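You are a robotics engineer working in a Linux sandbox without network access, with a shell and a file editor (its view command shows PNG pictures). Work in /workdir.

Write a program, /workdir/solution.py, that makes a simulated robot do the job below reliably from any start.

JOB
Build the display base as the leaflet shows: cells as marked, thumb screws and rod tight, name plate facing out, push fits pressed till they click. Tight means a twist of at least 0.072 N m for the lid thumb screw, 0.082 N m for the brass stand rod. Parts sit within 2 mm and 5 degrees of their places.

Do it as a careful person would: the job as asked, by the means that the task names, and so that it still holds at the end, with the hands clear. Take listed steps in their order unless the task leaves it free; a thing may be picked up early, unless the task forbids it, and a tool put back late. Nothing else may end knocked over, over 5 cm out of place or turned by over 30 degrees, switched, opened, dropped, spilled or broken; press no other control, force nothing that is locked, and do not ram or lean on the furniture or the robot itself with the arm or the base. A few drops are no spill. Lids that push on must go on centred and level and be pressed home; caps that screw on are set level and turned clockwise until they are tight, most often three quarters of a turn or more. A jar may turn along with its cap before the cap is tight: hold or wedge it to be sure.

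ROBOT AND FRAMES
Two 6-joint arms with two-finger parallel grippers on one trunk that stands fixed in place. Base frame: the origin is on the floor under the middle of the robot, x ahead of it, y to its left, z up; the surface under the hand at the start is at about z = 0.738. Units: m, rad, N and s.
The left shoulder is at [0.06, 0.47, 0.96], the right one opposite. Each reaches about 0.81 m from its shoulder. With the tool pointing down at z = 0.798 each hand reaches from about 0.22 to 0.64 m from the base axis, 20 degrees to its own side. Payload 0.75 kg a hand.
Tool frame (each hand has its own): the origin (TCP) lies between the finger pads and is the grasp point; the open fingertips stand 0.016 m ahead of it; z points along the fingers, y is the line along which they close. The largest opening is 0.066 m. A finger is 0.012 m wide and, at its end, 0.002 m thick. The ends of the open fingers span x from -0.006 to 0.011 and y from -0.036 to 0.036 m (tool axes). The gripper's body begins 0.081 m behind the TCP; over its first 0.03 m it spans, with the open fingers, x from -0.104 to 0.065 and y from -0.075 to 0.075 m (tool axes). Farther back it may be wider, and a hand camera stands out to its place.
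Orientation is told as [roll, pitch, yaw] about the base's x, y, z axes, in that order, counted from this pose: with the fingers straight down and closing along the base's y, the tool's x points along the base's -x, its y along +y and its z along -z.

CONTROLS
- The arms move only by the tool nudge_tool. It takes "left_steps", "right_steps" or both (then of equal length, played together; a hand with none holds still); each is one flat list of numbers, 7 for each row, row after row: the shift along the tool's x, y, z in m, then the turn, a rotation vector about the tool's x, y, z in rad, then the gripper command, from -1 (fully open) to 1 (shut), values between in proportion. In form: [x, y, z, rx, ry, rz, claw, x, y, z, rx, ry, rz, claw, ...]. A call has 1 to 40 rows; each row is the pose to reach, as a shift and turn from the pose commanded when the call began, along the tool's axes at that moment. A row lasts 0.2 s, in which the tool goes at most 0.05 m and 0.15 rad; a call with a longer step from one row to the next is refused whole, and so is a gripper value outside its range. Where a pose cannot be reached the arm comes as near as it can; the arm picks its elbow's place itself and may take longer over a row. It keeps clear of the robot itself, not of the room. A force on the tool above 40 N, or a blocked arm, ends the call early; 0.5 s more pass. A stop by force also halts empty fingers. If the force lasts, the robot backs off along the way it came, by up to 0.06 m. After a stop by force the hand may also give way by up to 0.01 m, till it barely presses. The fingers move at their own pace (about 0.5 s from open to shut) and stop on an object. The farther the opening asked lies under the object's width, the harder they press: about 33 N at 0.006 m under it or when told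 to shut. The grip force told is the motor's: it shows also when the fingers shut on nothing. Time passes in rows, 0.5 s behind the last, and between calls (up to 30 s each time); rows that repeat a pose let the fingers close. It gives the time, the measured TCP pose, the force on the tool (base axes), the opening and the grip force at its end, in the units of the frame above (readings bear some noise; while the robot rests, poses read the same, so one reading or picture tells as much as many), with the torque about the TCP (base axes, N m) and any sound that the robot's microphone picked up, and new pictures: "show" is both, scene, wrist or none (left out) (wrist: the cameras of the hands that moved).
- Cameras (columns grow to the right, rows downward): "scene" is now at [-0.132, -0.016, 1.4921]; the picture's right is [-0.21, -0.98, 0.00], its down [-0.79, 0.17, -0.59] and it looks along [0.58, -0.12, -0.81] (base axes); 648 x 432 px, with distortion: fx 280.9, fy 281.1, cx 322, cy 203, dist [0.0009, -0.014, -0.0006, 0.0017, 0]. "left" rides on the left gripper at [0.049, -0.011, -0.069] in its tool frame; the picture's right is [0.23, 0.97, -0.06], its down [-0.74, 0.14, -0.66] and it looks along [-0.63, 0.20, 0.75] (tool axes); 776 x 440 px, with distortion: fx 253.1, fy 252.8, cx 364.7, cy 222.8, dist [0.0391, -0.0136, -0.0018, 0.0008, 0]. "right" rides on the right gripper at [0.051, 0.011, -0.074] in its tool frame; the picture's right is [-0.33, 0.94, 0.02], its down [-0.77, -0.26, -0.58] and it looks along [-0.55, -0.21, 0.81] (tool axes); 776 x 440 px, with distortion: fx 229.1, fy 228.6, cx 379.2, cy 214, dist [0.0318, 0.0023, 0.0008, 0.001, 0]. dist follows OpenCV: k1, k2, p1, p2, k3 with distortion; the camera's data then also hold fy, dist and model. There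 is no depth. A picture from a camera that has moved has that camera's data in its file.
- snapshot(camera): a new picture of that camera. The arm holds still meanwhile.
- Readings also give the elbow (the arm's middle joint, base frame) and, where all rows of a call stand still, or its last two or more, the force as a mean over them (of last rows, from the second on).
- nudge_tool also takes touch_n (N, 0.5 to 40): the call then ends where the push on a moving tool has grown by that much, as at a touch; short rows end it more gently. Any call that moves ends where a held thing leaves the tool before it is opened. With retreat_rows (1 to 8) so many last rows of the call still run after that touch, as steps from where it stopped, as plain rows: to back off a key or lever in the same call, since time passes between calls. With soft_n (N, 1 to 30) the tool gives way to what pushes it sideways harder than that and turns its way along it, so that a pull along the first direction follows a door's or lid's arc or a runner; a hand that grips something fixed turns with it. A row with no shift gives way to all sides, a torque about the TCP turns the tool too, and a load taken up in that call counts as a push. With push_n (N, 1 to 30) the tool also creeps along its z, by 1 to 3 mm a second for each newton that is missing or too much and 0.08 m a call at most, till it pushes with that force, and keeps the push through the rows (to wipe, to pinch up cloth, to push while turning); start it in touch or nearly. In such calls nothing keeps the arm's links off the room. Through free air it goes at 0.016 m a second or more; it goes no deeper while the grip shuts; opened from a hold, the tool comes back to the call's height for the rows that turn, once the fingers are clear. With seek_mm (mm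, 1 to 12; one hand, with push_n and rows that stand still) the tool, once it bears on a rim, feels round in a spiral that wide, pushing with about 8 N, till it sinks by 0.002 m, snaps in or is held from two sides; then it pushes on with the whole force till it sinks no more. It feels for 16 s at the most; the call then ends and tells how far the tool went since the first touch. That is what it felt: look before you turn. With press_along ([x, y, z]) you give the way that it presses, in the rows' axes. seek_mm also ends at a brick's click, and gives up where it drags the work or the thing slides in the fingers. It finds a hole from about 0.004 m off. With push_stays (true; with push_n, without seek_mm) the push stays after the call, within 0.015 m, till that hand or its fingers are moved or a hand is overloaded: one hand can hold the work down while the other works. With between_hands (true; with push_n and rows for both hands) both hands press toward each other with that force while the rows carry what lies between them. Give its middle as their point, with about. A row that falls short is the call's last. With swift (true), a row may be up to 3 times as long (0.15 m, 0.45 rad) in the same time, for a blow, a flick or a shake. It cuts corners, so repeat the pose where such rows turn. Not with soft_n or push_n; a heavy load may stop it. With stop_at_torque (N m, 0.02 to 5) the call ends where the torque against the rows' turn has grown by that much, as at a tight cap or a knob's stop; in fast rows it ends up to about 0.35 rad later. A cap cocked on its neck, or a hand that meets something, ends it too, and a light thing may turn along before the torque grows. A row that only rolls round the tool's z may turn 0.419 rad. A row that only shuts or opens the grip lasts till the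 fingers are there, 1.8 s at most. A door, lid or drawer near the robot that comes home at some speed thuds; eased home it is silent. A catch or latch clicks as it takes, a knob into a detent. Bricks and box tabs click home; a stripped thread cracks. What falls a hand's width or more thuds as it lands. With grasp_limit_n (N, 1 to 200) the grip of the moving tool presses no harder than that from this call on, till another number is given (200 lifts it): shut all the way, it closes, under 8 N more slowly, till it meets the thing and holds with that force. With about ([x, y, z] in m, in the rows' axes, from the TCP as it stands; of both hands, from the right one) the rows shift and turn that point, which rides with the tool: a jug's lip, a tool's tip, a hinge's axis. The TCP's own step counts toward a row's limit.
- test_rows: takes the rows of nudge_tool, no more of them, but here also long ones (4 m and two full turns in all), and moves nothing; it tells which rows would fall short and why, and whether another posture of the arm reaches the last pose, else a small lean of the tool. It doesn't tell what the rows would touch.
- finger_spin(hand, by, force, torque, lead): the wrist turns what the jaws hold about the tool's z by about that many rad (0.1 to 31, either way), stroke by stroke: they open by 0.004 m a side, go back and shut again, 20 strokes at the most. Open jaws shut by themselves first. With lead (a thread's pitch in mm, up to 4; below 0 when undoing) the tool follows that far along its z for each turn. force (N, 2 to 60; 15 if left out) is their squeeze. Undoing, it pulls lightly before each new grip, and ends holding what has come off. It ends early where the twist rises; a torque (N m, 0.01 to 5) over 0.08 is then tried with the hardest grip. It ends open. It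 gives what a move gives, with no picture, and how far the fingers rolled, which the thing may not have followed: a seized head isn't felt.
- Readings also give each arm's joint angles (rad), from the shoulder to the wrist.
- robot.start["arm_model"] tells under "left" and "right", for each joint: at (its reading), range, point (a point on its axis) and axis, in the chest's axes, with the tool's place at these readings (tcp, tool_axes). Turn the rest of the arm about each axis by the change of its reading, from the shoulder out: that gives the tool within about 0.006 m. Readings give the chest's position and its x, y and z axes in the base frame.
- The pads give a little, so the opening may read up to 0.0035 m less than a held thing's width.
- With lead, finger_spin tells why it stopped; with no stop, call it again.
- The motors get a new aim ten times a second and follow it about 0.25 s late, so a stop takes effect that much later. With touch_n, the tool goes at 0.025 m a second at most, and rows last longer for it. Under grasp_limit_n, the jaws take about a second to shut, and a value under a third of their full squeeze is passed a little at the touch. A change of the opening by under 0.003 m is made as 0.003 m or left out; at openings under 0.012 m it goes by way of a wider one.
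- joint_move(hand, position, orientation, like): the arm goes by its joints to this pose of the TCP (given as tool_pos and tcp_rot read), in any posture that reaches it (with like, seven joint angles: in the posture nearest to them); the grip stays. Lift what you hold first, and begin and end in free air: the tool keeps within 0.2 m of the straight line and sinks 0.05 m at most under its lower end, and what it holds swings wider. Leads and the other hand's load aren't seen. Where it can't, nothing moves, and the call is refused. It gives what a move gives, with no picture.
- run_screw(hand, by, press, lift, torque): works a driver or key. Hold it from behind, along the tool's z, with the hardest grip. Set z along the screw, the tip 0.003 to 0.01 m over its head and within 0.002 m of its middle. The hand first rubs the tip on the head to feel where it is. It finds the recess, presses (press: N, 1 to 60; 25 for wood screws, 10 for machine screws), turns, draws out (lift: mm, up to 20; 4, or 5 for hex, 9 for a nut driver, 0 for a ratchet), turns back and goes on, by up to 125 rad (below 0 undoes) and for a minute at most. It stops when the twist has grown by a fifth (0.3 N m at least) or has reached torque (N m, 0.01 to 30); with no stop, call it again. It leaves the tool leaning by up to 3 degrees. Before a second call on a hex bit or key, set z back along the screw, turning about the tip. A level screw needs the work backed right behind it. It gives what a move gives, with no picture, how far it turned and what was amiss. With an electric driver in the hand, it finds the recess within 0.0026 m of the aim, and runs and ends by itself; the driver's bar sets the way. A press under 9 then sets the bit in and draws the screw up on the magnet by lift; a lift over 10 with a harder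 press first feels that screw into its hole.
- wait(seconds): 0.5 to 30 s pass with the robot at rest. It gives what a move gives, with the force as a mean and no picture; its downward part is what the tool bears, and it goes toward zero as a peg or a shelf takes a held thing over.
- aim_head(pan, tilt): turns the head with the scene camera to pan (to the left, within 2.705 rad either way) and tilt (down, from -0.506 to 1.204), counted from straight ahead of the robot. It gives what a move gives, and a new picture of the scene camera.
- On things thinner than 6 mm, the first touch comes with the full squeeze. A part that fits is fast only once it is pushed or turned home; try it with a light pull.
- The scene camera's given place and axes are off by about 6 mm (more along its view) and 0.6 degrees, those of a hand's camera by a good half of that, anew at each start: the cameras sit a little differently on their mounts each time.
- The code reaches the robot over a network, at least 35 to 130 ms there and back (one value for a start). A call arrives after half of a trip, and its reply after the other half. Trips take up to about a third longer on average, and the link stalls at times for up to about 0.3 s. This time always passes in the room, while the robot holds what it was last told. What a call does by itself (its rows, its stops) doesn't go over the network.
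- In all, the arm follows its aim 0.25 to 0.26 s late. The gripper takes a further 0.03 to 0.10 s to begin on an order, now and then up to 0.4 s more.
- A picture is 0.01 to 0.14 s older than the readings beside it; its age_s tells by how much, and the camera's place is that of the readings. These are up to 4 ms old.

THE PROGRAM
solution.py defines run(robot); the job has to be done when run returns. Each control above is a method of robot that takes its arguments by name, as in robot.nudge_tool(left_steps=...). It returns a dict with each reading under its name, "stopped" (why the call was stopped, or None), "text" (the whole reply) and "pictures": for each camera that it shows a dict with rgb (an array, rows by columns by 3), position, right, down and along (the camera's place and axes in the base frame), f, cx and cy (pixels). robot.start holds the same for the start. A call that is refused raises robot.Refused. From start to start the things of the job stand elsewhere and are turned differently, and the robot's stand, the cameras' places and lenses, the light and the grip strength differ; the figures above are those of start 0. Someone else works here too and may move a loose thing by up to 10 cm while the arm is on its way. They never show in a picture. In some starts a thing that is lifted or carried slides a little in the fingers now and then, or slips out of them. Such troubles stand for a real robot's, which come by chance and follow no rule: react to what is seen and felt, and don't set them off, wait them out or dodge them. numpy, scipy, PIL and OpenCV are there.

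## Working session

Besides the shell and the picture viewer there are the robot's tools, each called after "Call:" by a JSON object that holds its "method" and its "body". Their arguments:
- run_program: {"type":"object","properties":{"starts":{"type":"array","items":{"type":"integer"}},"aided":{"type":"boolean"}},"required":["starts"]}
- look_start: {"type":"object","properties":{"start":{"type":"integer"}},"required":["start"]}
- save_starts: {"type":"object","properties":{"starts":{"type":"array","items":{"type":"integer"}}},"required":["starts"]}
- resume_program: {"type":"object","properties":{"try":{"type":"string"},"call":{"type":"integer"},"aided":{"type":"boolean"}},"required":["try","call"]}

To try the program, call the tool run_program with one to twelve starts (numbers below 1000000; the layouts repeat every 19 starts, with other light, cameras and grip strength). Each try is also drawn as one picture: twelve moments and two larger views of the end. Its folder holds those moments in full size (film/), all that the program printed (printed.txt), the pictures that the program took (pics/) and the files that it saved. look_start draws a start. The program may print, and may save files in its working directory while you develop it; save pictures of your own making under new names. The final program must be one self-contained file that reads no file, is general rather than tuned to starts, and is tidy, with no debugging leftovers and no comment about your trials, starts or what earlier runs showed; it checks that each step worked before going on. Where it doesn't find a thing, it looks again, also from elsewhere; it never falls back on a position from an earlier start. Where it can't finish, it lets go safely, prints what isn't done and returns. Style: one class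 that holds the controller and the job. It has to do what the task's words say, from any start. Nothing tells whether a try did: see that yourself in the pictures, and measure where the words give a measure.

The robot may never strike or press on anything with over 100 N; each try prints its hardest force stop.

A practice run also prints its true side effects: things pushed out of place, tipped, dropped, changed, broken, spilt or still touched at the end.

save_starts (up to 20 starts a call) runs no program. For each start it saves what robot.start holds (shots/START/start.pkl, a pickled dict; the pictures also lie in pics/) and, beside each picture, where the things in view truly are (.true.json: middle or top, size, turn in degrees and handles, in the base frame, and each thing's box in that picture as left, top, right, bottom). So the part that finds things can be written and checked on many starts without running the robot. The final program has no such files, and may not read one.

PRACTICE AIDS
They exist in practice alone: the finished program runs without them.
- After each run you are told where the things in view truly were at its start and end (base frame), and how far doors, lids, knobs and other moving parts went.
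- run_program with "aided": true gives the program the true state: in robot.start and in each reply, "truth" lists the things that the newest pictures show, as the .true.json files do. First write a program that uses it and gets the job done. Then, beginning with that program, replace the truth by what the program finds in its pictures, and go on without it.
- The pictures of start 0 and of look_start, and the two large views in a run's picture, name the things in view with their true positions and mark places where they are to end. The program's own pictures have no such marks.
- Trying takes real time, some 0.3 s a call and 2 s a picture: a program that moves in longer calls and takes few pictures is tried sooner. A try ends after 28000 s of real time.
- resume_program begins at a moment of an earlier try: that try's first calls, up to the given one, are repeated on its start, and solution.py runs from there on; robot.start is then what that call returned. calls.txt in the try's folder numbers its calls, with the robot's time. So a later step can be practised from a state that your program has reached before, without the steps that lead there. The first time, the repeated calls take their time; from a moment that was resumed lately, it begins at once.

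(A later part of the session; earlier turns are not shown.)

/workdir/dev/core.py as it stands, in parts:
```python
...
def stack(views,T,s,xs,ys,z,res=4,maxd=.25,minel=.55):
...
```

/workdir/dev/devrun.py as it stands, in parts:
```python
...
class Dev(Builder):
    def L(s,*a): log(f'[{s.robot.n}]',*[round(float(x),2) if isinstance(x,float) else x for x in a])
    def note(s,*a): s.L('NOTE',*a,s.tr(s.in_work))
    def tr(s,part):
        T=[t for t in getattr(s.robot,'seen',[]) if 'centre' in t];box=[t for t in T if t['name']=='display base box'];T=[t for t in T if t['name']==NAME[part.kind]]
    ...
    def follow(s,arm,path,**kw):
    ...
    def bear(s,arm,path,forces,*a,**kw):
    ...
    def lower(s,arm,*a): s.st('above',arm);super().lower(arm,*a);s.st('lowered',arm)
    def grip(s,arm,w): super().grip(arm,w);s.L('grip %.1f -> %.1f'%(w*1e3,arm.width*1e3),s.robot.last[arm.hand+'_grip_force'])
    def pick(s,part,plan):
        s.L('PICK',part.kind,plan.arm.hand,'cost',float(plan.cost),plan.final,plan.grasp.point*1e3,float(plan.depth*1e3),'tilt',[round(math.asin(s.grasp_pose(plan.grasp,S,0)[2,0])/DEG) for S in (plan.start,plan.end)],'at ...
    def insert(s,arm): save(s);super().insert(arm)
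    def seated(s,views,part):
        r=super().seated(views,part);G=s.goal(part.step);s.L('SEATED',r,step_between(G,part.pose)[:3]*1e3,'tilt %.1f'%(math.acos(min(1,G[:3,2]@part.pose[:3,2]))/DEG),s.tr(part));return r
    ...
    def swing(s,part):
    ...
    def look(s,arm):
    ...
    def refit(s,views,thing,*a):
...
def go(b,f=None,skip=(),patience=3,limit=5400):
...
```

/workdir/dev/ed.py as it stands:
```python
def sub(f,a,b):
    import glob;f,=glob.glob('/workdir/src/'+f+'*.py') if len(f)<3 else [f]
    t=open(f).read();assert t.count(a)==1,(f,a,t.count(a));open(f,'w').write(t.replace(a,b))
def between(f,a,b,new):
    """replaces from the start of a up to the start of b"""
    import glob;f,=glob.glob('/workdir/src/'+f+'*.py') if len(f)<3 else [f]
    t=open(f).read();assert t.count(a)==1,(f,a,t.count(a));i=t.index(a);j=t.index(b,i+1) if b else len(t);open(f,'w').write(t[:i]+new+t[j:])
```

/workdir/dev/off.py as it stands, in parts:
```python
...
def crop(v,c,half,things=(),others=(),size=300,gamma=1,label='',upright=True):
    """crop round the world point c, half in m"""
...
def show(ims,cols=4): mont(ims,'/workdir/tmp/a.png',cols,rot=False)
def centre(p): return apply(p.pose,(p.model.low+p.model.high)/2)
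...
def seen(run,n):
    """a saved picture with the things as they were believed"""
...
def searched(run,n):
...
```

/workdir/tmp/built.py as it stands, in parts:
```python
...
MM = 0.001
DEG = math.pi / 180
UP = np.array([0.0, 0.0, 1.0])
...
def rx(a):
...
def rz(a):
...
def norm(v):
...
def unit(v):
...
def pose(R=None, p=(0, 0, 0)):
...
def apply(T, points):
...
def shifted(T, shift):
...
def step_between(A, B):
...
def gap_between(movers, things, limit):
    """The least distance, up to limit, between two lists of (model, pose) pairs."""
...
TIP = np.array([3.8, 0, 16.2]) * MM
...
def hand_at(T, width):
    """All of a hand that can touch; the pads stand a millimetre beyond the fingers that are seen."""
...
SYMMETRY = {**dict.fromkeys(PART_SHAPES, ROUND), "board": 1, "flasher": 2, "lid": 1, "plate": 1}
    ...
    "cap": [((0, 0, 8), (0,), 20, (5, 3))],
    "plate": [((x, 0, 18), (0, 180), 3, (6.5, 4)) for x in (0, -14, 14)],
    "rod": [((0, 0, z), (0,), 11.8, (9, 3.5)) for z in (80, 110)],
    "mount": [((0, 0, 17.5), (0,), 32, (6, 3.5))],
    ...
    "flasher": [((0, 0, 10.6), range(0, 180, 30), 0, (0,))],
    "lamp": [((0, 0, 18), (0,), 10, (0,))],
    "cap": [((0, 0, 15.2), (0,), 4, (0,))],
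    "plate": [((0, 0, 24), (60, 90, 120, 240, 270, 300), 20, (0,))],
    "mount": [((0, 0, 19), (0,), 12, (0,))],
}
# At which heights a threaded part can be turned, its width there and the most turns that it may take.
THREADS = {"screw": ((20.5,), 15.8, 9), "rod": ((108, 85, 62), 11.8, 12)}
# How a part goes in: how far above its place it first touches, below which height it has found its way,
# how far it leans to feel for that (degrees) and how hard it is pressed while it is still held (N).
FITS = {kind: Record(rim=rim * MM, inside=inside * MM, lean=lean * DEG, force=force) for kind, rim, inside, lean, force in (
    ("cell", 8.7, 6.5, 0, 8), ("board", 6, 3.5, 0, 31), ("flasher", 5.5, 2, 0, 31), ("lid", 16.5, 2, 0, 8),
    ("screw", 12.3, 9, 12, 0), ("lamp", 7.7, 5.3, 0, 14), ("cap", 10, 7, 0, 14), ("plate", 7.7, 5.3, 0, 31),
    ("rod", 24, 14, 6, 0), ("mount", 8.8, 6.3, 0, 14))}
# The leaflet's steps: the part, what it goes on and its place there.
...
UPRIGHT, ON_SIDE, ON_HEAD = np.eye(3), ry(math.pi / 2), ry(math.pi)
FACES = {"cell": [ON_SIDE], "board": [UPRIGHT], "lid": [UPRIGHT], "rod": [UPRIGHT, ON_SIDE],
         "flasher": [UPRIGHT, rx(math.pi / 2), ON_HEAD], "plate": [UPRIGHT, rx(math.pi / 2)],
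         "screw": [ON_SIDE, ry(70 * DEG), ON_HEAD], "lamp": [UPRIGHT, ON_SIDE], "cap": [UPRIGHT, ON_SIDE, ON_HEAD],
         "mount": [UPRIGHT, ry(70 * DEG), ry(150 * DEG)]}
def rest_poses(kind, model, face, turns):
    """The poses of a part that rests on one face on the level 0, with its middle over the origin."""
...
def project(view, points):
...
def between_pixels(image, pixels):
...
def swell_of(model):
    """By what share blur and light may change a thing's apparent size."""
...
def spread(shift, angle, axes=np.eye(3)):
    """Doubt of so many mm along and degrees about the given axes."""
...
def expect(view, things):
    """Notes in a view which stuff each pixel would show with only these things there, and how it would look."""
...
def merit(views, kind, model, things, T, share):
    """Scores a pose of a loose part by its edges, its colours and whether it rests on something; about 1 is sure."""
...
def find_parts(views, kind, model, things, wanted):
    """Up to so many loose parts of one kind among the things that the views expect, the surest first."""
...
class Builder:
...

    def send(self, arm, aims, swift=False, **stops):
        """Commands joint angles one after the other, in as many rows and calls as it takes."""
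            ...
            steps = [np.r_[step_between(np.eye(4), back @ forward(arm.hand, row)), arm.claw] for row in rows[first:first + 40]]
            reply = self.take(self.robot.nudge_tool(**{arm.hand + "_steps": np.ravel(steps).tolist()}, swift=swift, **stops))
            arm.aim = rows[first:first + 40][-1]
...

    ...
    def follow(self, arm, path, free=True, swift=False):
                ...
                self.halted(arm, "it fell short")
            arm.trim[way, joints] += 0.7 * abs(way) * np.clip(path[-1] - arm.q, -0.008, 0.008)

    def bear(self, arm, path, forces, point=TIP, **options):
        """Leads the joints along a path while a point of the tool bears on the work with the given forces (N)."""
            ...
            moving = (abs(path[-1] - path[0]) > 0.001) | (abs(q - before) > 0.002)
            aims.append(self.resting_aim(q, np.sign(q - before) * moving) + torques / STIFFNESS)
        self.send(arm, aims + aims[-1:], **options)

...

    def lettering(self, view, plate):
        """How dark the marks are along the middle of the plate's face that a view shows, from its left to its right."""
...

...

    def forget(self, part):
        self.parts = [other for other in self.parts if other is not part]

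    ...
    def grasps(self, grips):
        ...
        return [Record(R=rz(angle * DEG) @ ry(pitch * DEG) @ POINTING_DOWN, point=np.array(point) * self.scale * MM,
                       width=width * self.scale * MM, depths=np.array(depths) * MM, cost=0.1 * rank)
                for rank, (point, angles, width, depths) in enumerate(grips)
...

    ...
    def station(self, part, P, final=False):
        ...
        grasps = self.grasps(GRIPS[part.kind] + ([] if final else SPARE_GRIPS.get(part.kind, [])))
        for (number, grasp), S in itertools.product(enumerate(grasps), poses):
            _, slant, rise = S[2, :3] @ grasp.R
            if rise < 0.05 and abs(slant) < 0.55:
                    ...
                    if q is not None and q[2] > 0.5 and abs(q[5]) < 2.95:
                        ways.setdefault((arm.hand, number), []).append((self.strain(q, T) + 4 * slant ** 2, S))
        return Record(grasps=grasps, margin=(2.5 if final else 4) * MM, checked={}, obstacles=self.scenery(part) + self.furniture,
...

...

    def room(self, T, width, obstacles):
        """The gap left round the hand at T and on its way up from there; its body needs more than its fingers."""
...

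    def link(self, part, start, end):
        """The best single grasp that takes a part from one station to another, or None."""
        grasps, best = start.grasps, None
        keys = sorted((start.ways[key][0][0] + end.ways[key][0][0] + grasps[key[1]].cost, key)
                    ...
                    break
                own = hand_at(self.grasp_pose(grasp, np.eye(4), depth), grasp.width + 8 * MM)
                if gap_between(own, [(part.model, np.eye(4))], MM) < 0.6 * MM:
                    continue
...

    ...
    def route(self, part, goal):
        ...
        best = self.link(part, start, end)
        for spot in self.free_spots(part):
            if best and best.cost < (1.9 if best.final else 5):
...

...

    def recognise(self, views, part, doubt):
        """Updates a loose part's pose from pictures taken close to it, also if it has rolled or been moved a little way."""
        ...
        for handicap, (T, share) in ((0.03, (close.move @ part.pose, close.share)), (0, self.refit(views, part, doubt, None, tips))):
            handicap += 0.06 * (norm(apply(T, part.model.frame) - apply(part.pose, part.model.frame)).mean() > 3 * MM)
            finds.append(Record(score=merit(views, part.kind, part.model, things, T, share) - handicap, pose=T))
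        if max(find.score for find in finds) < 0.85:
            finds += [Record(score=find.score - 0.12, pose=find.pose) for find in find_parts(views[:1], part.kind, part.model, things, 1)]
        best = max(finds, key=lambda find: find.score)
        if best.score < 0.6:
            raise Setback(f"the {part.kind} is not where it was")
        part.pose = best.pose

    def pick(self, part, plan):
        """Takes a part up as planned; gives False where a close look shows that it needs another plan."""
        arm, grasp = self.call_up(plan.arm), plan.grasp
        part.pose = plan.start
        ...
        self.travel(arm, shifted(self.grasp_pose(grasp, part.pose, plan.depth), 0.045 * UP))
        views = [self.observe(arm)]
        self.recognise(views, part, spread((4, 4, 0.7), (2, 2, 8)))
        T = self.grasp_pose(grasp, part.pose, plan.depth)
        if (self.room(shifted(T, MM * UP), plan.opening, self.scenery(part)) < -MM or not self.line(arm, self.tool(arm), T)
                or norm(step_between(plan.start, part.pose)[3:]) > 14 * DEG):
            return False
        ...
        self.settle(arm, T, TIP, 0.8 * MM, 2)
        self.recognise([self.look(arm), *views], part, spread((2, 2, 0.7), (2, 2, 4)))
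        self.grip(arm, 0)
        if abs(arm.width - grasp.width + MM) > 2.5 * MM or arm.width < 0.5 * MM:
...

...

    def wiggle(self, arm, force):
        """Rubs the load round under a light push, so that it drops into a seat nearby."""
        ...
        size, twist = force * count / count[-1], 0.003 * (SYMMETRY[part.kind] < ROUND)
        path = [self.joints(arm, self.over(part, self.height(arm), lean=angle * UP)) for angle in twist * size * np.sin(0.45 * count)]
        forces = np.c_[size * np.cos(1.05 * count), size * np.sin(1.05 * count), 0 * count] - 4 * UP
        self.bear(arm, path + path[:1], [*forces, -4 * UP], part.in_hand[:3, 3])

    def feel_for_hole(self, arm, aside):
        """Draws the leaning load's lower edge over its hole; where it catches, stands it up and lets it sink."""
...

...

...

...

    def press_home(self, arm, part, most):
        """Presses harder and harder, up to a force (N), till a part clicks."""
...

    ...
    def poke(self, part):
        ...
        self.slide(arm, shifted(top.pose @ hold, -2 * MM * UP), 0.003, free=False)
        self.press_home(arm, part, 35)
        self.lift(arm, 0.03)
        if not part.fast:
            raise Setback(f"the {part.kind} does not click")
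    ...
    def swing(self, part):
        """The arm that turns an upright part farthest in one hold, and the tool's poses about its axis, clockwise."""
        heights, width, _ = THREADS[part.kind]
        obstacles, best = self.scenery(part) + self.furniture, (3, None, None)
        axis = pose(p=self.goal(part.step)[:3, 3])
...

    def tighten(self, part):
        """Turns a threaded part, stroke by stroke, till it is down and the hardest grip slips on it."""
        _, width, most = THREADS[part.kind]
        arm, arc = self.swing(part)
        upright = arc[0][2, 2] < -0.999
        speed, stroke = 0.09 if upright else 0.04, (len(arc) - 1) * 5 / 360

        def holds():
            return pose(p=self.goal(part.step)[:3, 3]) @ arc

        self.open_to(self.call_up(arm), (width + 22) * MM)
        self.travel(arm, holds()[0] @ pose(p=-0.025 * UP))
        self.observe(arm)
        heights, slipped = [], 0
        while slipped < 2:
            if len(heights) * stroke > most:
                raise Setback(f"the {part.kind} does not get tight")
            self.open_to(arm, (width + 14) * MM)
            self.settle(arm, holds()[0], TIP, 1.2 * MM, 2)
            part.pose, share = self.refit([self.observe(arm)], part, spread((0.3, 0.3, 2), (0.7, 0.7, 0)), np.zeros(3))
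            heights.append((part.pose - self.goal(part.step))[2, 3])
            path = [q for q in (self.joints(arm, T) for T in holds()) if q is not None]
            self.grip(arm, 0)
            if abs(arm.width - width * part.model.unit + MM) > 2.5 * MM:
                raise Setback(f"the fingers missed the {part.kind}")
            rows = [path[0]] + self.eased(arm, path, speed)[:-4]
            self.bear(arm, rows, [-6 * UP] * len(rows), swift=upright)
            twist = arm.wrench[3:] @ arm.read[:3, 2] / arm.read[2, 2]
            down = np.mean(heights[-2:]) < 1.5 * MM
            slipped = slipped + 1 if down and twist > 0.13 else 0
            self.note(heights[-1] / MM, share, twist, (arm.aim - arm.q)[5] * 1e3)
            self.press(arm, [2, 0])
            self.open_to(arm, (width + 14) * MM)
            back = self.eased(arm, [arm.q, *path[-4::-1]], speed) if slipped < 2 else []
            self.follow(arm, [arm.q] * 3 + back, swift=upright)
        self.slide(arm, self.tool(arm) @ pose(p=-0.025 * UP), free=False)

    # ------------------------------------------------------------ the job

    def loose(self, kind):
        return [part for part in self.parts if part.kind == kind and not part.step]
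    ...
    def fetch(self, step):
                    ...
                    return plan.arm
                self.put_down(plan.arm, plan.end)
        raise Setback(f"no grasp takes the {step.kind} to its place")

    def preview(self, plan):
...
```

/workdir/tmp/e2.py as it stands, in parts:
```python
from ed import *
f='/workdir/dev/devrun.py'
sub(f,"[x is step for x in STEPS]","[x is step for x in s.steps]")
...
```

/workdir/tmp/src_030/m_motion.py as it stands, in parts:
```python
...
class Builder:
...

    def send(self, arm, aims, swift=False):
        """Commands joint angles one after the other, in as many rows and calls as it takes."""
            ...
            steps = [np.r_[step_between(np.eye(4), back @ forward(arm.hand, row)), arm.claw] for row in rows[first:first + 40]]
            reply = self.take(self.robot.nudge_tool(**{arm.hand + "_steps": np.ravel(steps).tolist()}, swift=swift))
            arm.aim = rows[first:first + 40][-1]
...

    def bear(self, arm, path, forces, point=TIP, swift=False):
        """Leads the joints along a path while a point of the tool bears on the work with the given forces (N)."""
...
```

```bash
cd /workdir && export OMP_NUM_THREADS=1 OPENBLAS_NUM_THREADS=1 && PYTHONPATH=dev python - <<'E'
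from ed import *
# ---- motion
sub('m','def send(self, arm, aims, swift=False, **stops):','def send(self, arm, aims, swift=False):')
sub('m','swift=swift, **stops))','swift=swift))')
sub('m','''            arm.trim[way, joints] += 0.7 * abs(way) * np.clip(path[-1] - arm.q, -0.008, 0.008)
''','''            arm.trim[way, joints] += 0.7 * abs(way) * np.clip(path[-1] - arm.q, -0.008, 0.008)
            arm.trim[0] = arm.trim[way, joints]
''')
sub('m','def bear(self, arm, path, forces, point=TIP, **options):','def bear(self, arm, path, forces, point=TIP, swift=False):')
sub('m','np.sign(q - before) * moving) + torques / STIFFNESS)\n        self.send(arm, aims + aims[-1:], **options)','np.sign(q - before) * moving) + arm.trim[0] + torques / STIFFNESS)\n        self.send(arm, aims + aims[-1:], swift)')
# ---- models
sub('c','''    "plate": [((x, 0, 18), (0, 180), 3, (6.5, 4)) for x in (0, -14, 14)],
    "rod": [((0, 0, z), (0,), 11.8, (9, 3.5)) for z in (80, 110)],''','''    "plate": [*(((x, 0, 18), (0, 180), 3, (6.5, 4)) for x in (0, -14, 14)), ((0, 0, 16), (90, 270), 62, (-2.5, -3.5, -4.5))],
    "rod": [((0, 0, z), (0,), 11.8, (9, 3.5)) for z in (50, 65, 85, 110)],''')
sub('c','''    "lamp": [((0, 0, 18), (0,), 10, (0,))],''','''    "lamp": [((0, 0, 17), (0,), 13.5, (0,))],''')
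sub('c','''    "plate": [((0, 0, 24), (60, 90, 120, 240, 270, 300), 20, (0,))],
''','')
between('c','# At which heights a threaded','# How a part goes in','''# Between which pitches of the hand (degrees) its camera hardly sees where a part's tip is, and how much that weighs.
BLIND_PITCHES = {"screw": (0, 65, 1.5), "rod": (5, 180, 0.8)}
# At which heights a threaded part can be turned, its width there, the most turns that it may take,
# how high it may look when it is down and over how many strokes its twist is judged.
THREADS = {"screw": Record(heights=(21.5,), width=15.8, turns=9, down=1.6 * MM, strokes=2),
           "rod": Record(heights=(108, 85, 62), width=11.8, turns=14, down=3 * MM, strokes=3)}
''')
sub('c','''("screw", 12.3, 9, 12, 0), ("lamp", 7.7, 5.3, 0, 14), ("cap", 10, 7, 0, 14), ("plate", 7.7, 5.3, 0, 31),
    ("rod", 24, 14, 6, 0)''','''("screw", 12.3, 9, 9, 0), ("lamp", 7.9, 6.3, 0, 31), ("cap", 10, 7, 0, 14), ("plate", 7.7, 2.5, 0, 23),
    ("rod", 24, 14, 0, 0)''')
sub('c','"plate": [UPRIGHT, rx(math.pi / 2)]','"plate": [UPRIGHT, rx(-math.pi / 2)]')
# ---- planner
sub('o','''depths=np.array(depths) * MM, cost=0.1 * rank)''','''depths=np.array(depths) * MM, pitch=pitch, cost=0.1 * rank + 2 * (max(depths) < 0))''')
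sub('o','''        for (number, grasp), S in itertools.product(enumerate(grasps), poses):
''','''        low, high, blind = BLIND_PITCHES.get(part.kind, (0, 0, 0))
        for (number, grasp), S in itertools.product(enumerate(grasps), poses):
''')
between('o','                        ways.setdefault(','    def room(','''                        cost = (self.strain(q, T) + 4 * slant ** 2) * (1 if final else 0.6)
                        ways.setdefault((arm.hand, number), []).append((cost + final * blind * (low < grasp.pitch < high), S))
        tippy = [(other.model, other.pose) for other in self.loose("plate") + self.loose("rod")
                 if other is not part and abs(other.pose[2, 2]) > 0.7]
        return Record(grasps=grasps, margin=(2.5 if final else 4) * MM, obstacles=self.scenery(part) + self.furniture, tippy=tippy,
                      ways={key: sorted(way, key=lambda option: option[0]) for key, way in ways.items()}, checked={})

    def clear_way(self, station, key, grasp, depth):
        """The cheapest way of a station for one arm and grasp in which the hand has room: (cost, part pose, opening) or None."""
        if (key, depth) not in station.checked:
            arm, best = self.arms[key[0]], None
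            for (cost, S), (margin, extra) in itertools.product(station.ways[key], ((station.margin, 0), (1.75 * MM, 0.6))):
                T, opening = self.grasp_pose(grasp, S, depth), grasp.width + 2 * margin
                room = 0 if best and cost + extra >= best[0] else self.room(T, opening, station.obstacles)
                if room > 0.3 * MM:
                    berth = min(gap_between(hand_at(shifted(T, rise * UP), opening), station.tippy, 7 * MM) for rise in (0, 0.012))
                    cost += extra + 0.35 * max(2 - room / MM, 0) + 0.05 * (7 - berth / MM) ** 2
                    if (not best or cost < best[0]) and self.line(arm, T, shifted(T, 0.055 * UP)):
                        best = (cost, S, opening)
            station.checked[key, depth] = best
        return station.checked[key, depth]

''')
sub('o','''                own = hand_at(self.grasp_pose(grasp, np.eye(4), depth), grasp.width + 8 * MM)
                if gap_between(own, [(part.model, np.eye(4))], MM) < 0.6 * MM:''','''                *fingers, body = hand_at(self.grasp_pose(grasp, np.eye(4), depth), grasp.width + 8 * MM)
                if gap_between(fingers, own, MM) < 0.6 * MM or gap_between([body], own, 5 * MM) < 4 * MM:''')
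sub('o','grasps, best = start.grasps, None','grasps, own, best = start.grasps, [(part.model, np.eye(4))], None')
between('o','        for spot in self.free_spots(part):',None,'''        for face, spot in itertools.product(FACES[part.kind][part.kind in THREADS:], self.free_spots(part)):
            if best and best.cost < 1.7:
                break
            for rest in rest_poses(part.kind, part.model, face, 8):
                between = self.station(part, shifted(rest, spot))
                first = self.link(part, start, between)
                second = first and self.link(part, between, end)
                if second and (not best or first.cost + second.cost + 0.7 < best.cost):
                    best = first
                    best.cost, best.final = first.cost + second.cost + 0.7, False
            if best:
                break
        return best
''')
# ---- handling
between('p','            handicap += 0.06','    def pick(','''            handicap += 0.06 * (norm(apply(T, part.model.frame) - apply(part.pose, part.model.frame)).mean() > 3 * MM)
            score = max(merit([view], part.kind, part.model, things, T, share), 2 * share - 1)
            finds.append(Record(score=score - handicap, pose=T, read=part.read))
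        if max(find.score for find in finds) < 0.8:
            finds += [Record(score=find.score - 0.12, pose=find.pose, read=part.kind != "plate")
                      for find in find_parts([view], part.kind, part.model, things, 1)]
        best = max(finds, key=lambda find: find.score)
        if best.score < 0.6:
            raise Setback(f"the {part.kind} is not where it was")
        part.pose, part.read = best.pose, best.read

''')
between('p','    def recognise(','            handicap += 0.06','''    def recognise(self, view, part):
        """Updates a loose part's pose from a picture taken close to it, also if it has rolled or been moved a little way."""
        things, middle, doubt, finds = self.scenery(part), apply(part.pose, part.model.middle), spread((4, 4, 0.7), (2, 2, 8)), []
        expect(view, things)
        tips = np.outer((-20 * DEG, 20 * DEG), unit(np.cross(UP, part.pose[:3, 2]))) if part.kind == "screw" else ()
        close = fit([view], [(part.model, part.pose)], things, middle, 0.3 * doubt, 3, False, swell_of(part.model))
        for handicap, (T, share) in ((0.03, (close.move @ part.pose, close.share)), (0, self.refit([view], part, doubt, None, tips))):
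''')
sub('p','''        views = [self.observe(arm)]
        self.recognise(views, part, spread((4, 4, 0.7), (2, 2, 8)))''','''        view = self.observe(arm)
        self.recognise(view, part)''')
sub('p','''or norm(step_between(plan.start, part.pose)[3:]) > 14 * DEG):''','''or norm(step_between(plan.start, part.pose)[3:]) > 14 * DEG or not part.read):''')
sub('p','''        self.recognise([self.look(arm), *views], part, spread((2, 2, 0.7), (2, 2, 4)))
''','''        part.pose, share = self.refit([self.look(arm), view], part, spread((2, 2, 0.7), (2, 2, 4)))
        if share < 0.45:
            raise Setback(f"the {part.kind} is not where it was")
        if plan.depth < 0:
            self.slide(arm, shifted(T, -2 * MM * UP), 0.002, free=False)
''')
# ---- seating
sub('q','''0 * count] - 4 * UP
        self.bear(arm, path + path[:1], [*forces, -4 * UP], part.in_hand[:3, 3])''','''0 * count] - 5.5 * UP
        self.bear(arm, path + path[:1], [*forces, -4 * UP], part.in_hand[:3, 3])''')
sub('q','def wiggle(self, arm, force):','def wiggle(self, arm, force, aside=(0, 0, 0)):')
sub('q','self.over(part, self.height(arm), lean=angle * UP)','self.over(part, self.height(arm), aside, angle * UP)')
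between('q','    def feel_for_hole(','    def press_home(','''    def feel_for_hole(self, arm, attempt):
        """Rubs the leaning load's lower edge over its hole, stands it up where it catches and tells whether it sank."""
        part = arm.load
        fit, tip, obstacles = FITS[part.kind], part.in_hand[:3, 3], self.scenery() + self.furniture
        across, reach, ramp = unit(self.tool(arm)[:3, 1] * (1, 1, 0)), (3.5 + attempt) * MM, np.linspace(0, 1, 13)

        def leaning(way, spot, share=1.0):
            return self.over(part, 0, spot, share * fit.lean * np.cross(UP, way))

        def awkwardness(way):
            T = leaning(way, (fit.rim - 4 * MM) * UP)
            q = self.joints(arm, T)
            return math.inf if q is None else self.strain(q, T) - self.room(T, arm.width, obstacles) / MM

        def rub(shift, straighten):
            path = [self.joints(arm, leaning(way, self.offset(arm) + k * shift, 1 - k * straighten)) for k in ramp]
            self.bear(arm, path, np.outer(4 * np.sin(4 * math.pi * ramp), across) - 2 * UP, tip)

        easier, harder = sorted((side * np.cross(UP, across) for side in (1, -1)), key=awkwardness)
        way = harder if attempt % 2 and awkwardness(harder) < awkwardness(easier) + 1.5 else easier
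        self.settle(arm, leaning(way, (fit.rim + 3 * MM) * UP - reach * way), tip, 0.6 * MM, 3)
        self.slide(arm, leaning(way, (fit.rim - 4.5 * MM) * UP - reach * way), 0.002, free=False)
        level = max(self.height(arm), fit.rim - 2.5 * MM)
        for along in np.arange(-reach, reach + MM, 2.5 * MM) + 2.5 * MM:
            spot = self.offset(arm)
            if spot[2] > level - 1.5 * MM:
                rub(min(along, spot @ way + 4 * MM) * way - spot * (1, 1, 0) - 0.7 * MM * UP, 0)
        rub(-1.5 * MM * UP, 1)
        if self.height(arm) > level - 3 * MM:
            self.wiggle(arm, 4, self.offset(arm) * (1, 1, 0))
        if self.height(arm) < level - 1.5 * MM:
            self.lower(arm, self.height(arm), self.offset(arm) * (1, 1, 0))
        self.press(arm, [2, 1])
        return self.height(arm) < level - 3 * MM

''')
between('q','    def insert(','    def seated(','''    def push_in(self, arm, attempt):
        """Lowers the load straight into its seat, presses it and tells whether it went in."""
        part = arm.load
        fit, aside = FITS[part.kind], (0, 1.5, -1.5, 3, -3)[attempt] * MM * np.cross(UP, self.tool(arm)[:3, 1])
        self.settle(arm, self.over(part, fit.rim + 3 * MM, aside), part.in_hand[:3, 3], 0.4 * MM, 3)
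        self.lower(arm, fit.rim, aside)
        for force in (3.5, 5):
            if not part.fast and fit.inside < self.height(arm) < fit.rim + 3 * MM:
                self.wiggle(arm, force)
        self.press_home(arm, part, fit.force if self.height(arm) < fit.inside + 4 * MM else 0)
        self.check_hold(arm, self.observe(arm))
        return part.fast or self.height(arm) < fit.inside

    def face_seat(self, arm):
        """Of the turns in which the load fits its seat, takes the one that best suits the hold as it has come out."""
        part, obstacles, options = arm.load, self.scenery() + self.furniture, []
        fit, planned = FITS[part.kind], part.plan.twin
        for k in range(SYMMETRY[part.kind]):
            part.plan.twin = planned @ pose(rz(2 * math.pi * k / SYMMETRY[part.kind]))
            T = self.over(part, 0)
            ends = [self.joints(arm, shifted(T, height * UP)) for height in (0, fit.rim + 0.035)]
            if all(q is not None for q in ends):
                cost = max(self.strain(q, T) for q in ends) + 4 * T[2, 1] ** 2 + 0.15 * bool(k)
                options.append((cost + 0.2 * (3 - self.room(T, part.plan.release, obstacles) / MM) ** 2, k, part.plan.twin))
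        part.plan.twin = min(options)[2] if options else planned

    def insert(self, arm):
        """Brings the load into its seat and lets go."""
        part = arm.load
        fit, enter = FITS[part.kind], self.feel_for_hole if part.kind in THREADS else self.push_in
        self.face_seat(arm)
        self.travel(arm, self.over(part, fit.rim + 0.03))
        self.check_hold(arm, self.observe(arm))
        self.settle(arm, self.over(part, fit.rim + 6 * MM), part.in_hand[:3, 3], 2 * MM, 2)
        for attempt in range(5):
            self.check_hold(arm, self.observe(arm))
            if self.room(self.over(part, fit.inside - 2 * MM), arm.width, self.scenery()) < -1.5 * MM:
                raise Setback(f"the {part.kind} sits badly in the fingers")
            if enter(arm, attempt):
                part.step = part.plan.step
                return self.release(arm)
            self.lift(arm, max(fit.rim - self.height(arm), 0) + 6 * MM)
        raise Setback(f"the {part.kind} does not find its seat")

''')
sub('q','''        self.press_home(arm, part, 35)
''','''        self.press_home(arm, part, 35)
        self.open_to(arm, width + 5 * MM)
''')
# ---- screwing
sub('r','''        heights, width, _ = THREADS[part.kind]
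''','''        heights, width = THREADS[part.kind].heights, THREADS[part.kind].width
''')
between('r','    def tighten(',None,'''    def tighten(self, part):
        """Turns a threaded part, stroke by stroke, till it is down and the hardest grip slips on it."""
        thread, heights, twists = THREADS[part.kind], [], []
        arm, arc = self.swing(part)
        upright = arc[0][2, 2] < -0.999
        speed, stroke = 0.09 if upright else 0.04, (len(arc) - 1) * 5 / 360

        def height():
            return (part.pose - self.goal(part.step))[2, 3]

        def holds():
            return pose(p=self.goal(part.step)[:3, 3] + np.clip(height() - 2 * MM, 0, 4 * MM) * UP) @ arc

        def tight():
            many = math.ceil(3 / stroke)
            stalled = len(heights) > many and heights[-many - 1] - heights[-1] < 0.8 * MM and np.mean(twists[-many:]) > 0.05
            slipped = len(twists) >= thread.strokes and np.mean(twists[-thread.strokes:]) > 0.105 and twists[-1] > 0.09
            return (stalled or slipped) and heights[-1] < thread.down

        self.open_to(self.call_up(arm), (thread.width + 22) * MM)
        self.travel(arm, holds()[0] @ pose(p=-0.025 * UP))
        self.observe(arm)
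        while not tight():
            if len(heights) * stroke > thread.turns:
                raise Setback(f"the {part.kind} does not get tight")
            self.open_to(arm, (thread.width + 14) * MM)
            self.settle(arm, holds()[0], TIP, 1.2 * MM, 2)
            part.pose, _ = self.refit([self.observe(arm)], part, spread((0.3, 0.3, 2), (0.7, 0.7, 0)), np.zeros(3))
            heights.append(height())
            if norm(apply(self.tool(arm), TIP) - apply(holds()[0], TIP)) > 2 * MM:
                self.slide(arm, holds()[0])
            path = [q for q in (self.joints(arm, T) for T in holds()) if q is not None]
            self.grip(arm, 0)
            if abs(arm.width - thread.width * part.model.unit + MM) > 2.5 * MM or len(path) < 5:
                raise Setback(f"the fingers missed the {part.kind}")
            twists.append(self.twist(arm, [path[0]] + self.eased(arm, path, speed)[:-4], 2.5 if twists and height() < 5 * MM else 5, upright))
            self.open_to(arm, (thread.width + 14) * MM)
            back = path[-4::-1] + np.outer(np.linspace(1, 0, len(path) - 3), (arm.q - path[-4]) * (upright, upright, upright, 0, 0, 0))
            self.follow(arm, [arm.q] * 3 + ([] if tight() else self.eased(arm, [arm.q, *back], speed)), swift=upright)
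        self.slide(arm, self.tool(arm) @ pose(p=-0.025 * UP), free=False)

    def twist(self, arm, path, push, swift):
        """Turns what the fingers hold along a path, pushing it down; gives the torque at the end, as reckoned in two ways."""
        self.bear(arm, path, [-push * UP] * len(path), swift=swift)
        torque = (arm.wrench[3:] @ arm.read[:3, 2] + STIFFNESS[5] * (arm.q - arm.aim)[5]) / 2 / arm.read[2, 2]
        self.press(arm, [1, 0])
        return torque
''')
E
python - <<'E'
t=open('/workdir/dev/devrun.py').read()
t=t.replace("    def note(s,*a): s.L('NOTE',*a,s.tr(s.in_work))\n","""    def twist(s,arm,*a):
        r=super().twist(arm,*a);p=s.in_work;s.L('NOTE',float((p.pose-s.goal(p.step))[2,3]*1e3),'%.3f'%r,'tip z %.1f'%(apply(s.tool(arm),TIP)[2]*1e3),s.tr(p));return r
    def recognise(s,view,part):
        P=part.pose;M=pose(p=part.model.middle);super().recognise(view,part);d=step_between(P@M,part.pose@M)*U
        if norm(d[:3])>3: s.L('MOVED',part.kind,d)
""")
open('/workdir/dev/devrun.py','w').write(t)
E
grep -n "LETTERS" runs/030_start*/log.txt runs/029_start*/log.txt | cut -c1-60
```

```text
runs/030_start10/log.txt:618:[403] LETTERS 0.049 00000001232
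runs/030_start10/log.txt:622:[405] LETTERS 0.011 00000000000
runs/030_start10/log.txt:652:[425] LETTERS 0.099 00000012444
runs/030_start10/log.txt:656:[427] LETTERS 0.001 00000000000
runs/030_start2/log.txt:970:[585] LETTERS 0.038 000000000000
runs/030_start2/log.txt:975:[587] LETTERS 0.002 000000000000
runs/030_start3/log.txt:1086:[707] LETTERS 0.032 00000000011
runs/030_start3/log.txt:1090:[709] LETTERS 0.002 00000000000
runs/030_start3/log.txt:1119:[728] LETTERS 0.008 00000000000
runs/030_start3/log.txt:1123:[730] LETTERS 0.000 00000000000
runs/030_start4/log.txt:390:[265] LETTERS 0.040 000000001111
runs/030_start4/log.txt:394:[267] LETTERS 0.001 000000000000
runs/030_start4/log.txt:427:[286] LETTERS 0.006 000000000000
runs/030_start4/log.txt:432:[288] LETTERS 0.001 973100000000
runs/030_start5/log.txt:238:[171] LETTERS 0.052 000000001111
runs/030_start5/log.txt:242:[173] LETTERS 0.005 000000000000
runs/030_start6/log.txt:124:[97] LETTERS 0.078 0000000122211
runs/030_start6/log.txt:128:[99] LETTERS 0.000 0000000000000
runs/030_start6/log.txt:156:[117] LETTERS 0.000 000000000000
runs/030_start7/log.txt:534:[369] LETTERS 0.030 000000000000
runs/030_start7/log.txt:538:[371] LETTERS 0.006 000000000000
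runs/030_start9/log.txt:380:[217] LETTERS 0.050 000000001110
runs/030_start9/log.txt:385:[219] LETTERS 0.003 000000000000
```

```bash
cd /workdir && export OMP_NUM_THREADS=1 OPENBLAS_NUM_THREADS=1 && cat > tmp/p1.py <<'E'
import sys;sys.path.insert(0,'dev')
from off import *
ims=[]
for s,ns in {10:(403,405,425,427),2:(585,587),3:(707,709,728,730),4:(265,267,286,288),5:(171,173),6:(97,99),7:(369,371),9:(217,219)}.items():
  for n in ns:
    v=seen(f'030_start{s}',n);b=Builder.__new__(Builder);b.arms={};b.mat,b.box,*b.parts=v.things
    plate=[t for t in v.things if t.kind=='plate'][0];plate.read=False
    try: b.recognise(v,plate);ok=''
    except Setback: ok='FAIL'
    side=np.sign(apply(inv(plate.pose), v.pose[:3, 3])[1])
    x, z = np.meshgrid(np.arange(-33, 33.1, 0.25), np.arange(26, -2.1, -.25))
    pts = apply(plate.pose, np.stack([-side * x, np.full_like(x, 1.5 * side), z], -1) * plate.model.unit)
    im=between_pixels(v.rgb,project(v,pts))[...,::-1].astype(np.uint8).copy()
    x, z = np.meshgrid(np.arange(-26, 26.1, 0.5), np.arange(5, 19.1, 1))
    pts = apply(plate.pose, np.stack([-side * x, np.full_like(x, 1.5 * side), z], -1) * plate.model.unit)
    red=between_pixels(v.log,project(v,pts))[...,0];mk=np.median((ndimage.grey_closing(red,(1,15))-red)[:,8:-8],1)
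    print(s,n,ok,'%.2f'%abs(unit(v.pose[:3,3]-centre(plate))@plate.pose[:3,1]),(mk*100).round().astype(int))
    cv2.putText(im,f'{s}:{n}',(2,12),0,.4,(0,0,255));ims.append(im)
show(ims,5)
E
python tmp/p1.py
```

```text
10 403  0.78 [16 11 14 12 15  5  1  1  1  0  0  0  0  0  0]
10 405  0.90 [20 18 17 24 10 28  8  0  0  0  0  0  0  0  0]
10 425  0.67 [ 6 14 18 14 19 15 17 18  6  1  0  0  0  0  0]
10 427  0.65 [ 0  0  0  0  0  0  0  0  0  0  0  1  4 22 15]
2 585  0.65 [ 0  0  0  0  0  0  1  2  8  9 11  9 10 11  6]
2 587  0.51 [0 0 0 1 0 0 0 0 0 0 0 0 0 0 0]
3 707  0.69 [ 0  0  0  0  0  0  0  0  1  8 12 13  8 14  9]
3 709  0.55 [0 0 0 0 0 0 0 0 0 0 0 0 0 0 0]
3 728  0.32 [0 0 0 0 0 0 0 1 2 1 2 2 2 2 1]
3 730  0.80 [0 0 0 0 0 0 0 0 0 0 0 0 0 0 0]
4 265  0.63 [ 0  0  0  0  0  0  1  2 10 13 12 12 14 13  8]
4 267  0.63 [0 0 0 0 0 0 0 0 0 0 0 0 0 0 0]
4 286  0.44 [1 1 1 1 1 1 0 1 0 0 0 0 0 0 0]
4 288  0.61 [0 0 0 0 0 0 0 0 1 2 4 5 4 3 2]
5 171  0.60 [ 0  0  0  0  0  1  1  3 10 12 13 15 12 12  9]
5 173  0.50 [1 0 0 0 0 0 1 0 0 1 1 1 1 0 1]
6 97  0.64 [ 0  0  0  0  0  1  2  1 12 23 16 23 16 18 15]
6 99  0.55 [0 0 0 0 0 0 0 0 0 0 0 0 0 0 0]
7 369  0.54 [1 0 1 1 0 1 1 4 8 9 7 6 7 7 4]
7 371  0.64 [1 1 1 1 1 1 1 1 1 1 1 1 1 1 1]
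9 217  0.79 [ 2  3  2  1  1  1  1  1  4 14 12 16 11 13 15]
9 219  0.54 [0 1 1 0 0 0 0 0 0 0 0 0 0 0 0]
```

View /workdir/tmp/a.png

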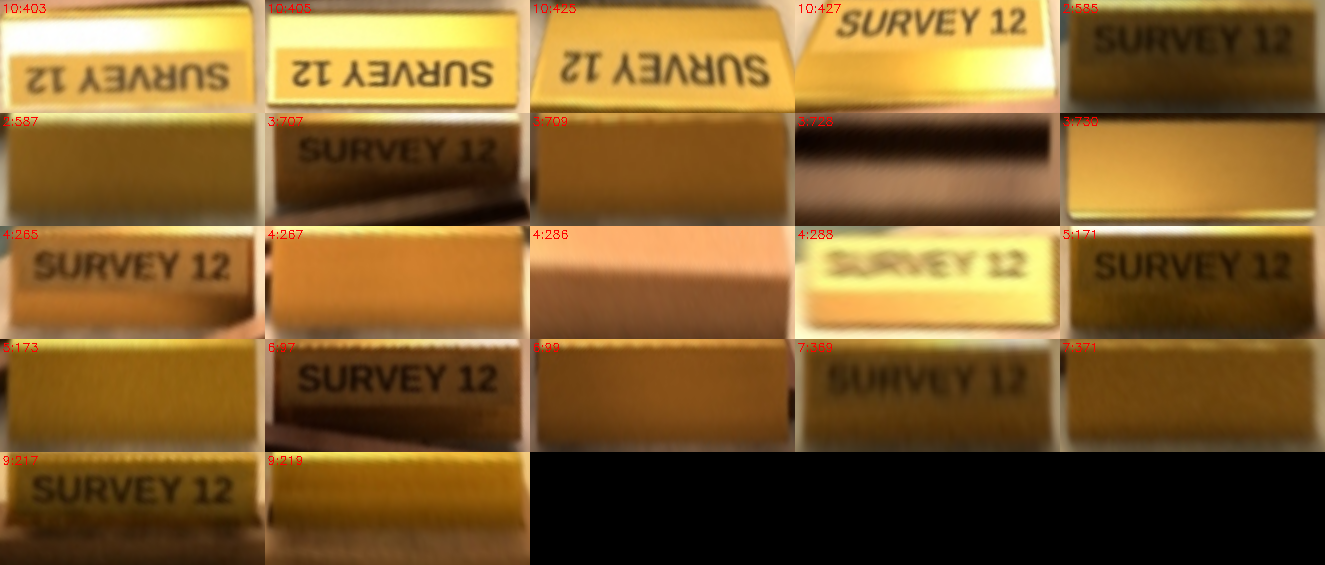

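```bash
cd /workdir && export OMP_NUM_THREADS=1 OPENBLAS_NUM_THREADS=1 && PYTHONPATH=dev python - <<'E'
from ed import *
between('n','    def lettering(','    def forget(','''    def lettering(self, view, plate, side):
        """How dark the marks are on the lower and on the upper half of one of the plate's faces."""
        x, z = np.meshgrid(np.arange(-26, 26.1, 0.5), np.r_[6:11, 14:19])
        points = apply(plate.pose, np.stack([x, np.full_like(x, 1.5 * side), z], -1) * plate.model.unit)
        yellow = between_pixels(view.log, project(view, points))[..., :2].mean(-1)
        return np.median((ndimage.grey_closing(yellow, (1, 15)) - yellow)[:, 8:-8], 1).reshape(2, -1).mean(1)

    def read_plate(self, plate):
        """Looks at the plate's faces and turns its pose so that the name is on its -y side and upright."""
        middle, readings = apply(plate.pose, plate.model.middle), []
        for out in (plate.pose[:3, 1], -plate.pose[:3, 1]):
            for view in self.look_round(self.nearest_arm(middle), [middle], 0.14, -unit(out + UP)) if out[2] > -0.5 else []:
                self.recognise(view, plate)
                facing = unit(view.pose[:3, 3] - apply(plate.pose, plate.model.middle)) @ plate.pose[:3, 1]
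                lower, upper = self.lettering(view, plate, np.sign(facing))
                if abs(facing) > 0.3:
                    readings.append(Record(marks=max(lower, upper), back=-np.sign(facing) * plate.pose[:3, 1],
                                           top=np.sign(upper - lower) * plate.pose[:3, 2]))
        if not readings:
            raise Setback("no camera gets to see the plate's face")
        best = max(readings, key=lambda reading: reading.marks)
        if best.marks < 0.025:
            if any(reading.back @ best.back < 0 for reading in readings):
                raise Setback("the plate shows no name")
            best = Record(back=-best.back, top=UP + plate.pose[:3, 2] / 2)
        side, upright = plate.pose[:3, 1] @ best.back, plate.pose[:3, 2] @ best.top
        flip = rz(math.pi * (side < 0)) @ ry(math.pi * (upright < 0))
        plate.pose, plate.read = plate.pose @ pose(flip, plate.model.middle) @ pose(p=-plate.model.middle), True

''')
sub('s','''                self.put_down(plan.arm, plan.end)
''','''                self.put_down(plan.arm, plan.end)
                self.in_work.read = step.kind != "plate"
''')
E
cat > tmp/p2.py <<'E'
import sys;sys.path.insert(0,'dev')
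from off import *
import time
b,V=searched('030_start10',423);b.search(V);p=b.loose('plate')[0];print(p.pose.round(3))
ims=[crop(v,centre(p),.04,[(p.model,p.pose)],b.scenery(p)) for v in V];show(ims)
step=[s for s in b.steps if s.kind=='plate'][0]
P=p.pose
for a,c in itertools.product((0,1),(0,1)):
    p.pose=P@pose(rz(math.pi*a)@ry(math.pi*c),p.model.middle)@pose(p=-p.model.middle)
    print('text up' if p.pose[2,1]<0 else 'text down',p.pose[:3,2].round(1))
    for k in range(3):
        t=time.time();r=b.route(p,b.goal(step))
        if not r: print('  none',time.time()-t);break
        print('  ',r.arm.hand,round(r.cost,2),r.final,r.grasp.point*1e3,r.grasp.width*1e3,r.depth,r.grasp.pitch,[round(math.asin(b.grasp_pose(r.grasp,S,0)[2,0])/DEG) for S in (r.start,r.end)],'%.1fs'%(time.time()-t))
        if r.final: break
        p.pose=r.end
E
python tmp/p2.py; cat tmp/u4.py
```

```text
[[ 1.   -0.    0.04  0.24]
 [-0.04  0.01  1.   -0.14]
 [-0.   -1.    0.01 -0.  ]
 [ 0.    0.    0.    1.  ]]
text up [0. 1. 0.]
   right 7.15 False [ 0.    0.   14.98] 58.063851570942425 -0.0025 -90.0 [0, 0] 3.4s
   right 4.13 True [ 0.    0.   14.98] 58.063851570942425 -0.0045000000000000005 52.5 [-38, 52] 1.1s
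text up [-0. -1. -0.]
   right 4.79 True [ 0.    0.   14.98] 58.063851570942425 -0.0045000000000000005 -60.0 [30, -60] 0.7s
text down [0. 1. 0.]
  none 3.165102958679199
text down [-0. -1. -0.]
  none 2.9640207290649414
import sys;sys.path.insert(0,'/workdir/dev')
from off import *
def desc(b,p,plan): return f"{plan.arm.hand[0]}{plan.cost:.1f}"+','.join(f"{round(math.asin(b.grasp_pose(plan.grasp,S,0)[2,0])/DEG):+d}" for S in (plan.start,plan.end))
for st in map(int,sys.argv[1:]):
    b,V,P=gt(st);b.parts=P;t=time.time();out=[]
    for a in b.arms.values(): a.fix=np.eye(4)
    for p in P: p.step=None
    for step in STEPS:
        s=''
        for k in range(4):
            c=[(pl.cost,i,pl,p) for i,p in enumerate(b.loose(step.kind)) if (pl:=b.route(p,b.goal(step)))]
            if not c: s+='NONE';p=(b.loose(step.kind)+[None])[0];break
            _,_,pl,p=min(c);s+=desc(b,p,pl)
            if pl.final: break
            s+='>';p.pose=pl.end
        if p: p.pose=b.goal(step);p.step=step
        out.append(step.kind[:2]+':'+s)
    print(st,*out,'%.0fs'%(time.time()-t),flush=True)
```

```bash
cd /workdir && export OMP_NUM_THREADS=1 OPENBLAS_NUM_THREADS=1 && cat > tmp/p3.py <<'E'
import sys;sys.path.insert(0,'dev')
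from off import *
b,V=searched('030_start10',423);b.search(V);p=b.loose('plate')[0]
step=[s for s in b.steps if s.kind=='plate'][0]
P=p.pose;p.pose=P@pose(rz(math.pi)@ry(math.pi),p.model.middle)@pose(p=-p.model.middle)
def opts(st):
    return sorted({(k[0][0],float(st.grasps[k[1]].pitch)) for k in st.ways if st.grasps[k[1]].width>.05 for d in st.grasps[k[1]].depths if b.clear_way(st,k,st.grasps[k[1]],d)})
print(opts(b.station(p,p.pose)))
for spot in b.free_spots(p):
    print(spot,sorted({o for rest in rest_poses('plate',p.model,UPRIGHT,8) for o in opts(b.station(p,shifted(rest,spot))) if abs(o[1])>40 and o[0]=='r'}))
E
python tmp/p3.py
```

```text
[('r', -127.5), ('r', -120.0), ('r', -112.5), ('r', -105.0), ('r', -97.5), ('r', -90.0), ('r', -82.5), ('r', -60.0), ('r', 75.0), ('r', 82.5), ('r', 90.0), ('r', 97.5), ('r', 105.0), ('r', 112.5), ('r', 120.0)]
[-0.12 -0.12  0.  ] [('r', -52.5), ('r', -45.0), ('r', 45.0)]
[-0.06 -0.12  0.  ] [('r', -52.5), ('r', -45.0), ('r', 45.0), ('r', 52.5)]
[-0.13  0.03  0.  ] [('r', -52.5), ('r', -45.0), ('r', 45.0)]
[-0.13 -0.04  0.  ] [('r', -52.5), ('r', -45.0), ('r', 45.0), ('r', 52.5)]
[ 0.   -0.12  0.  ] [('r', -52.5), ('r', -45.0), ('r', 45.0), ('r', 52.5)]
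```

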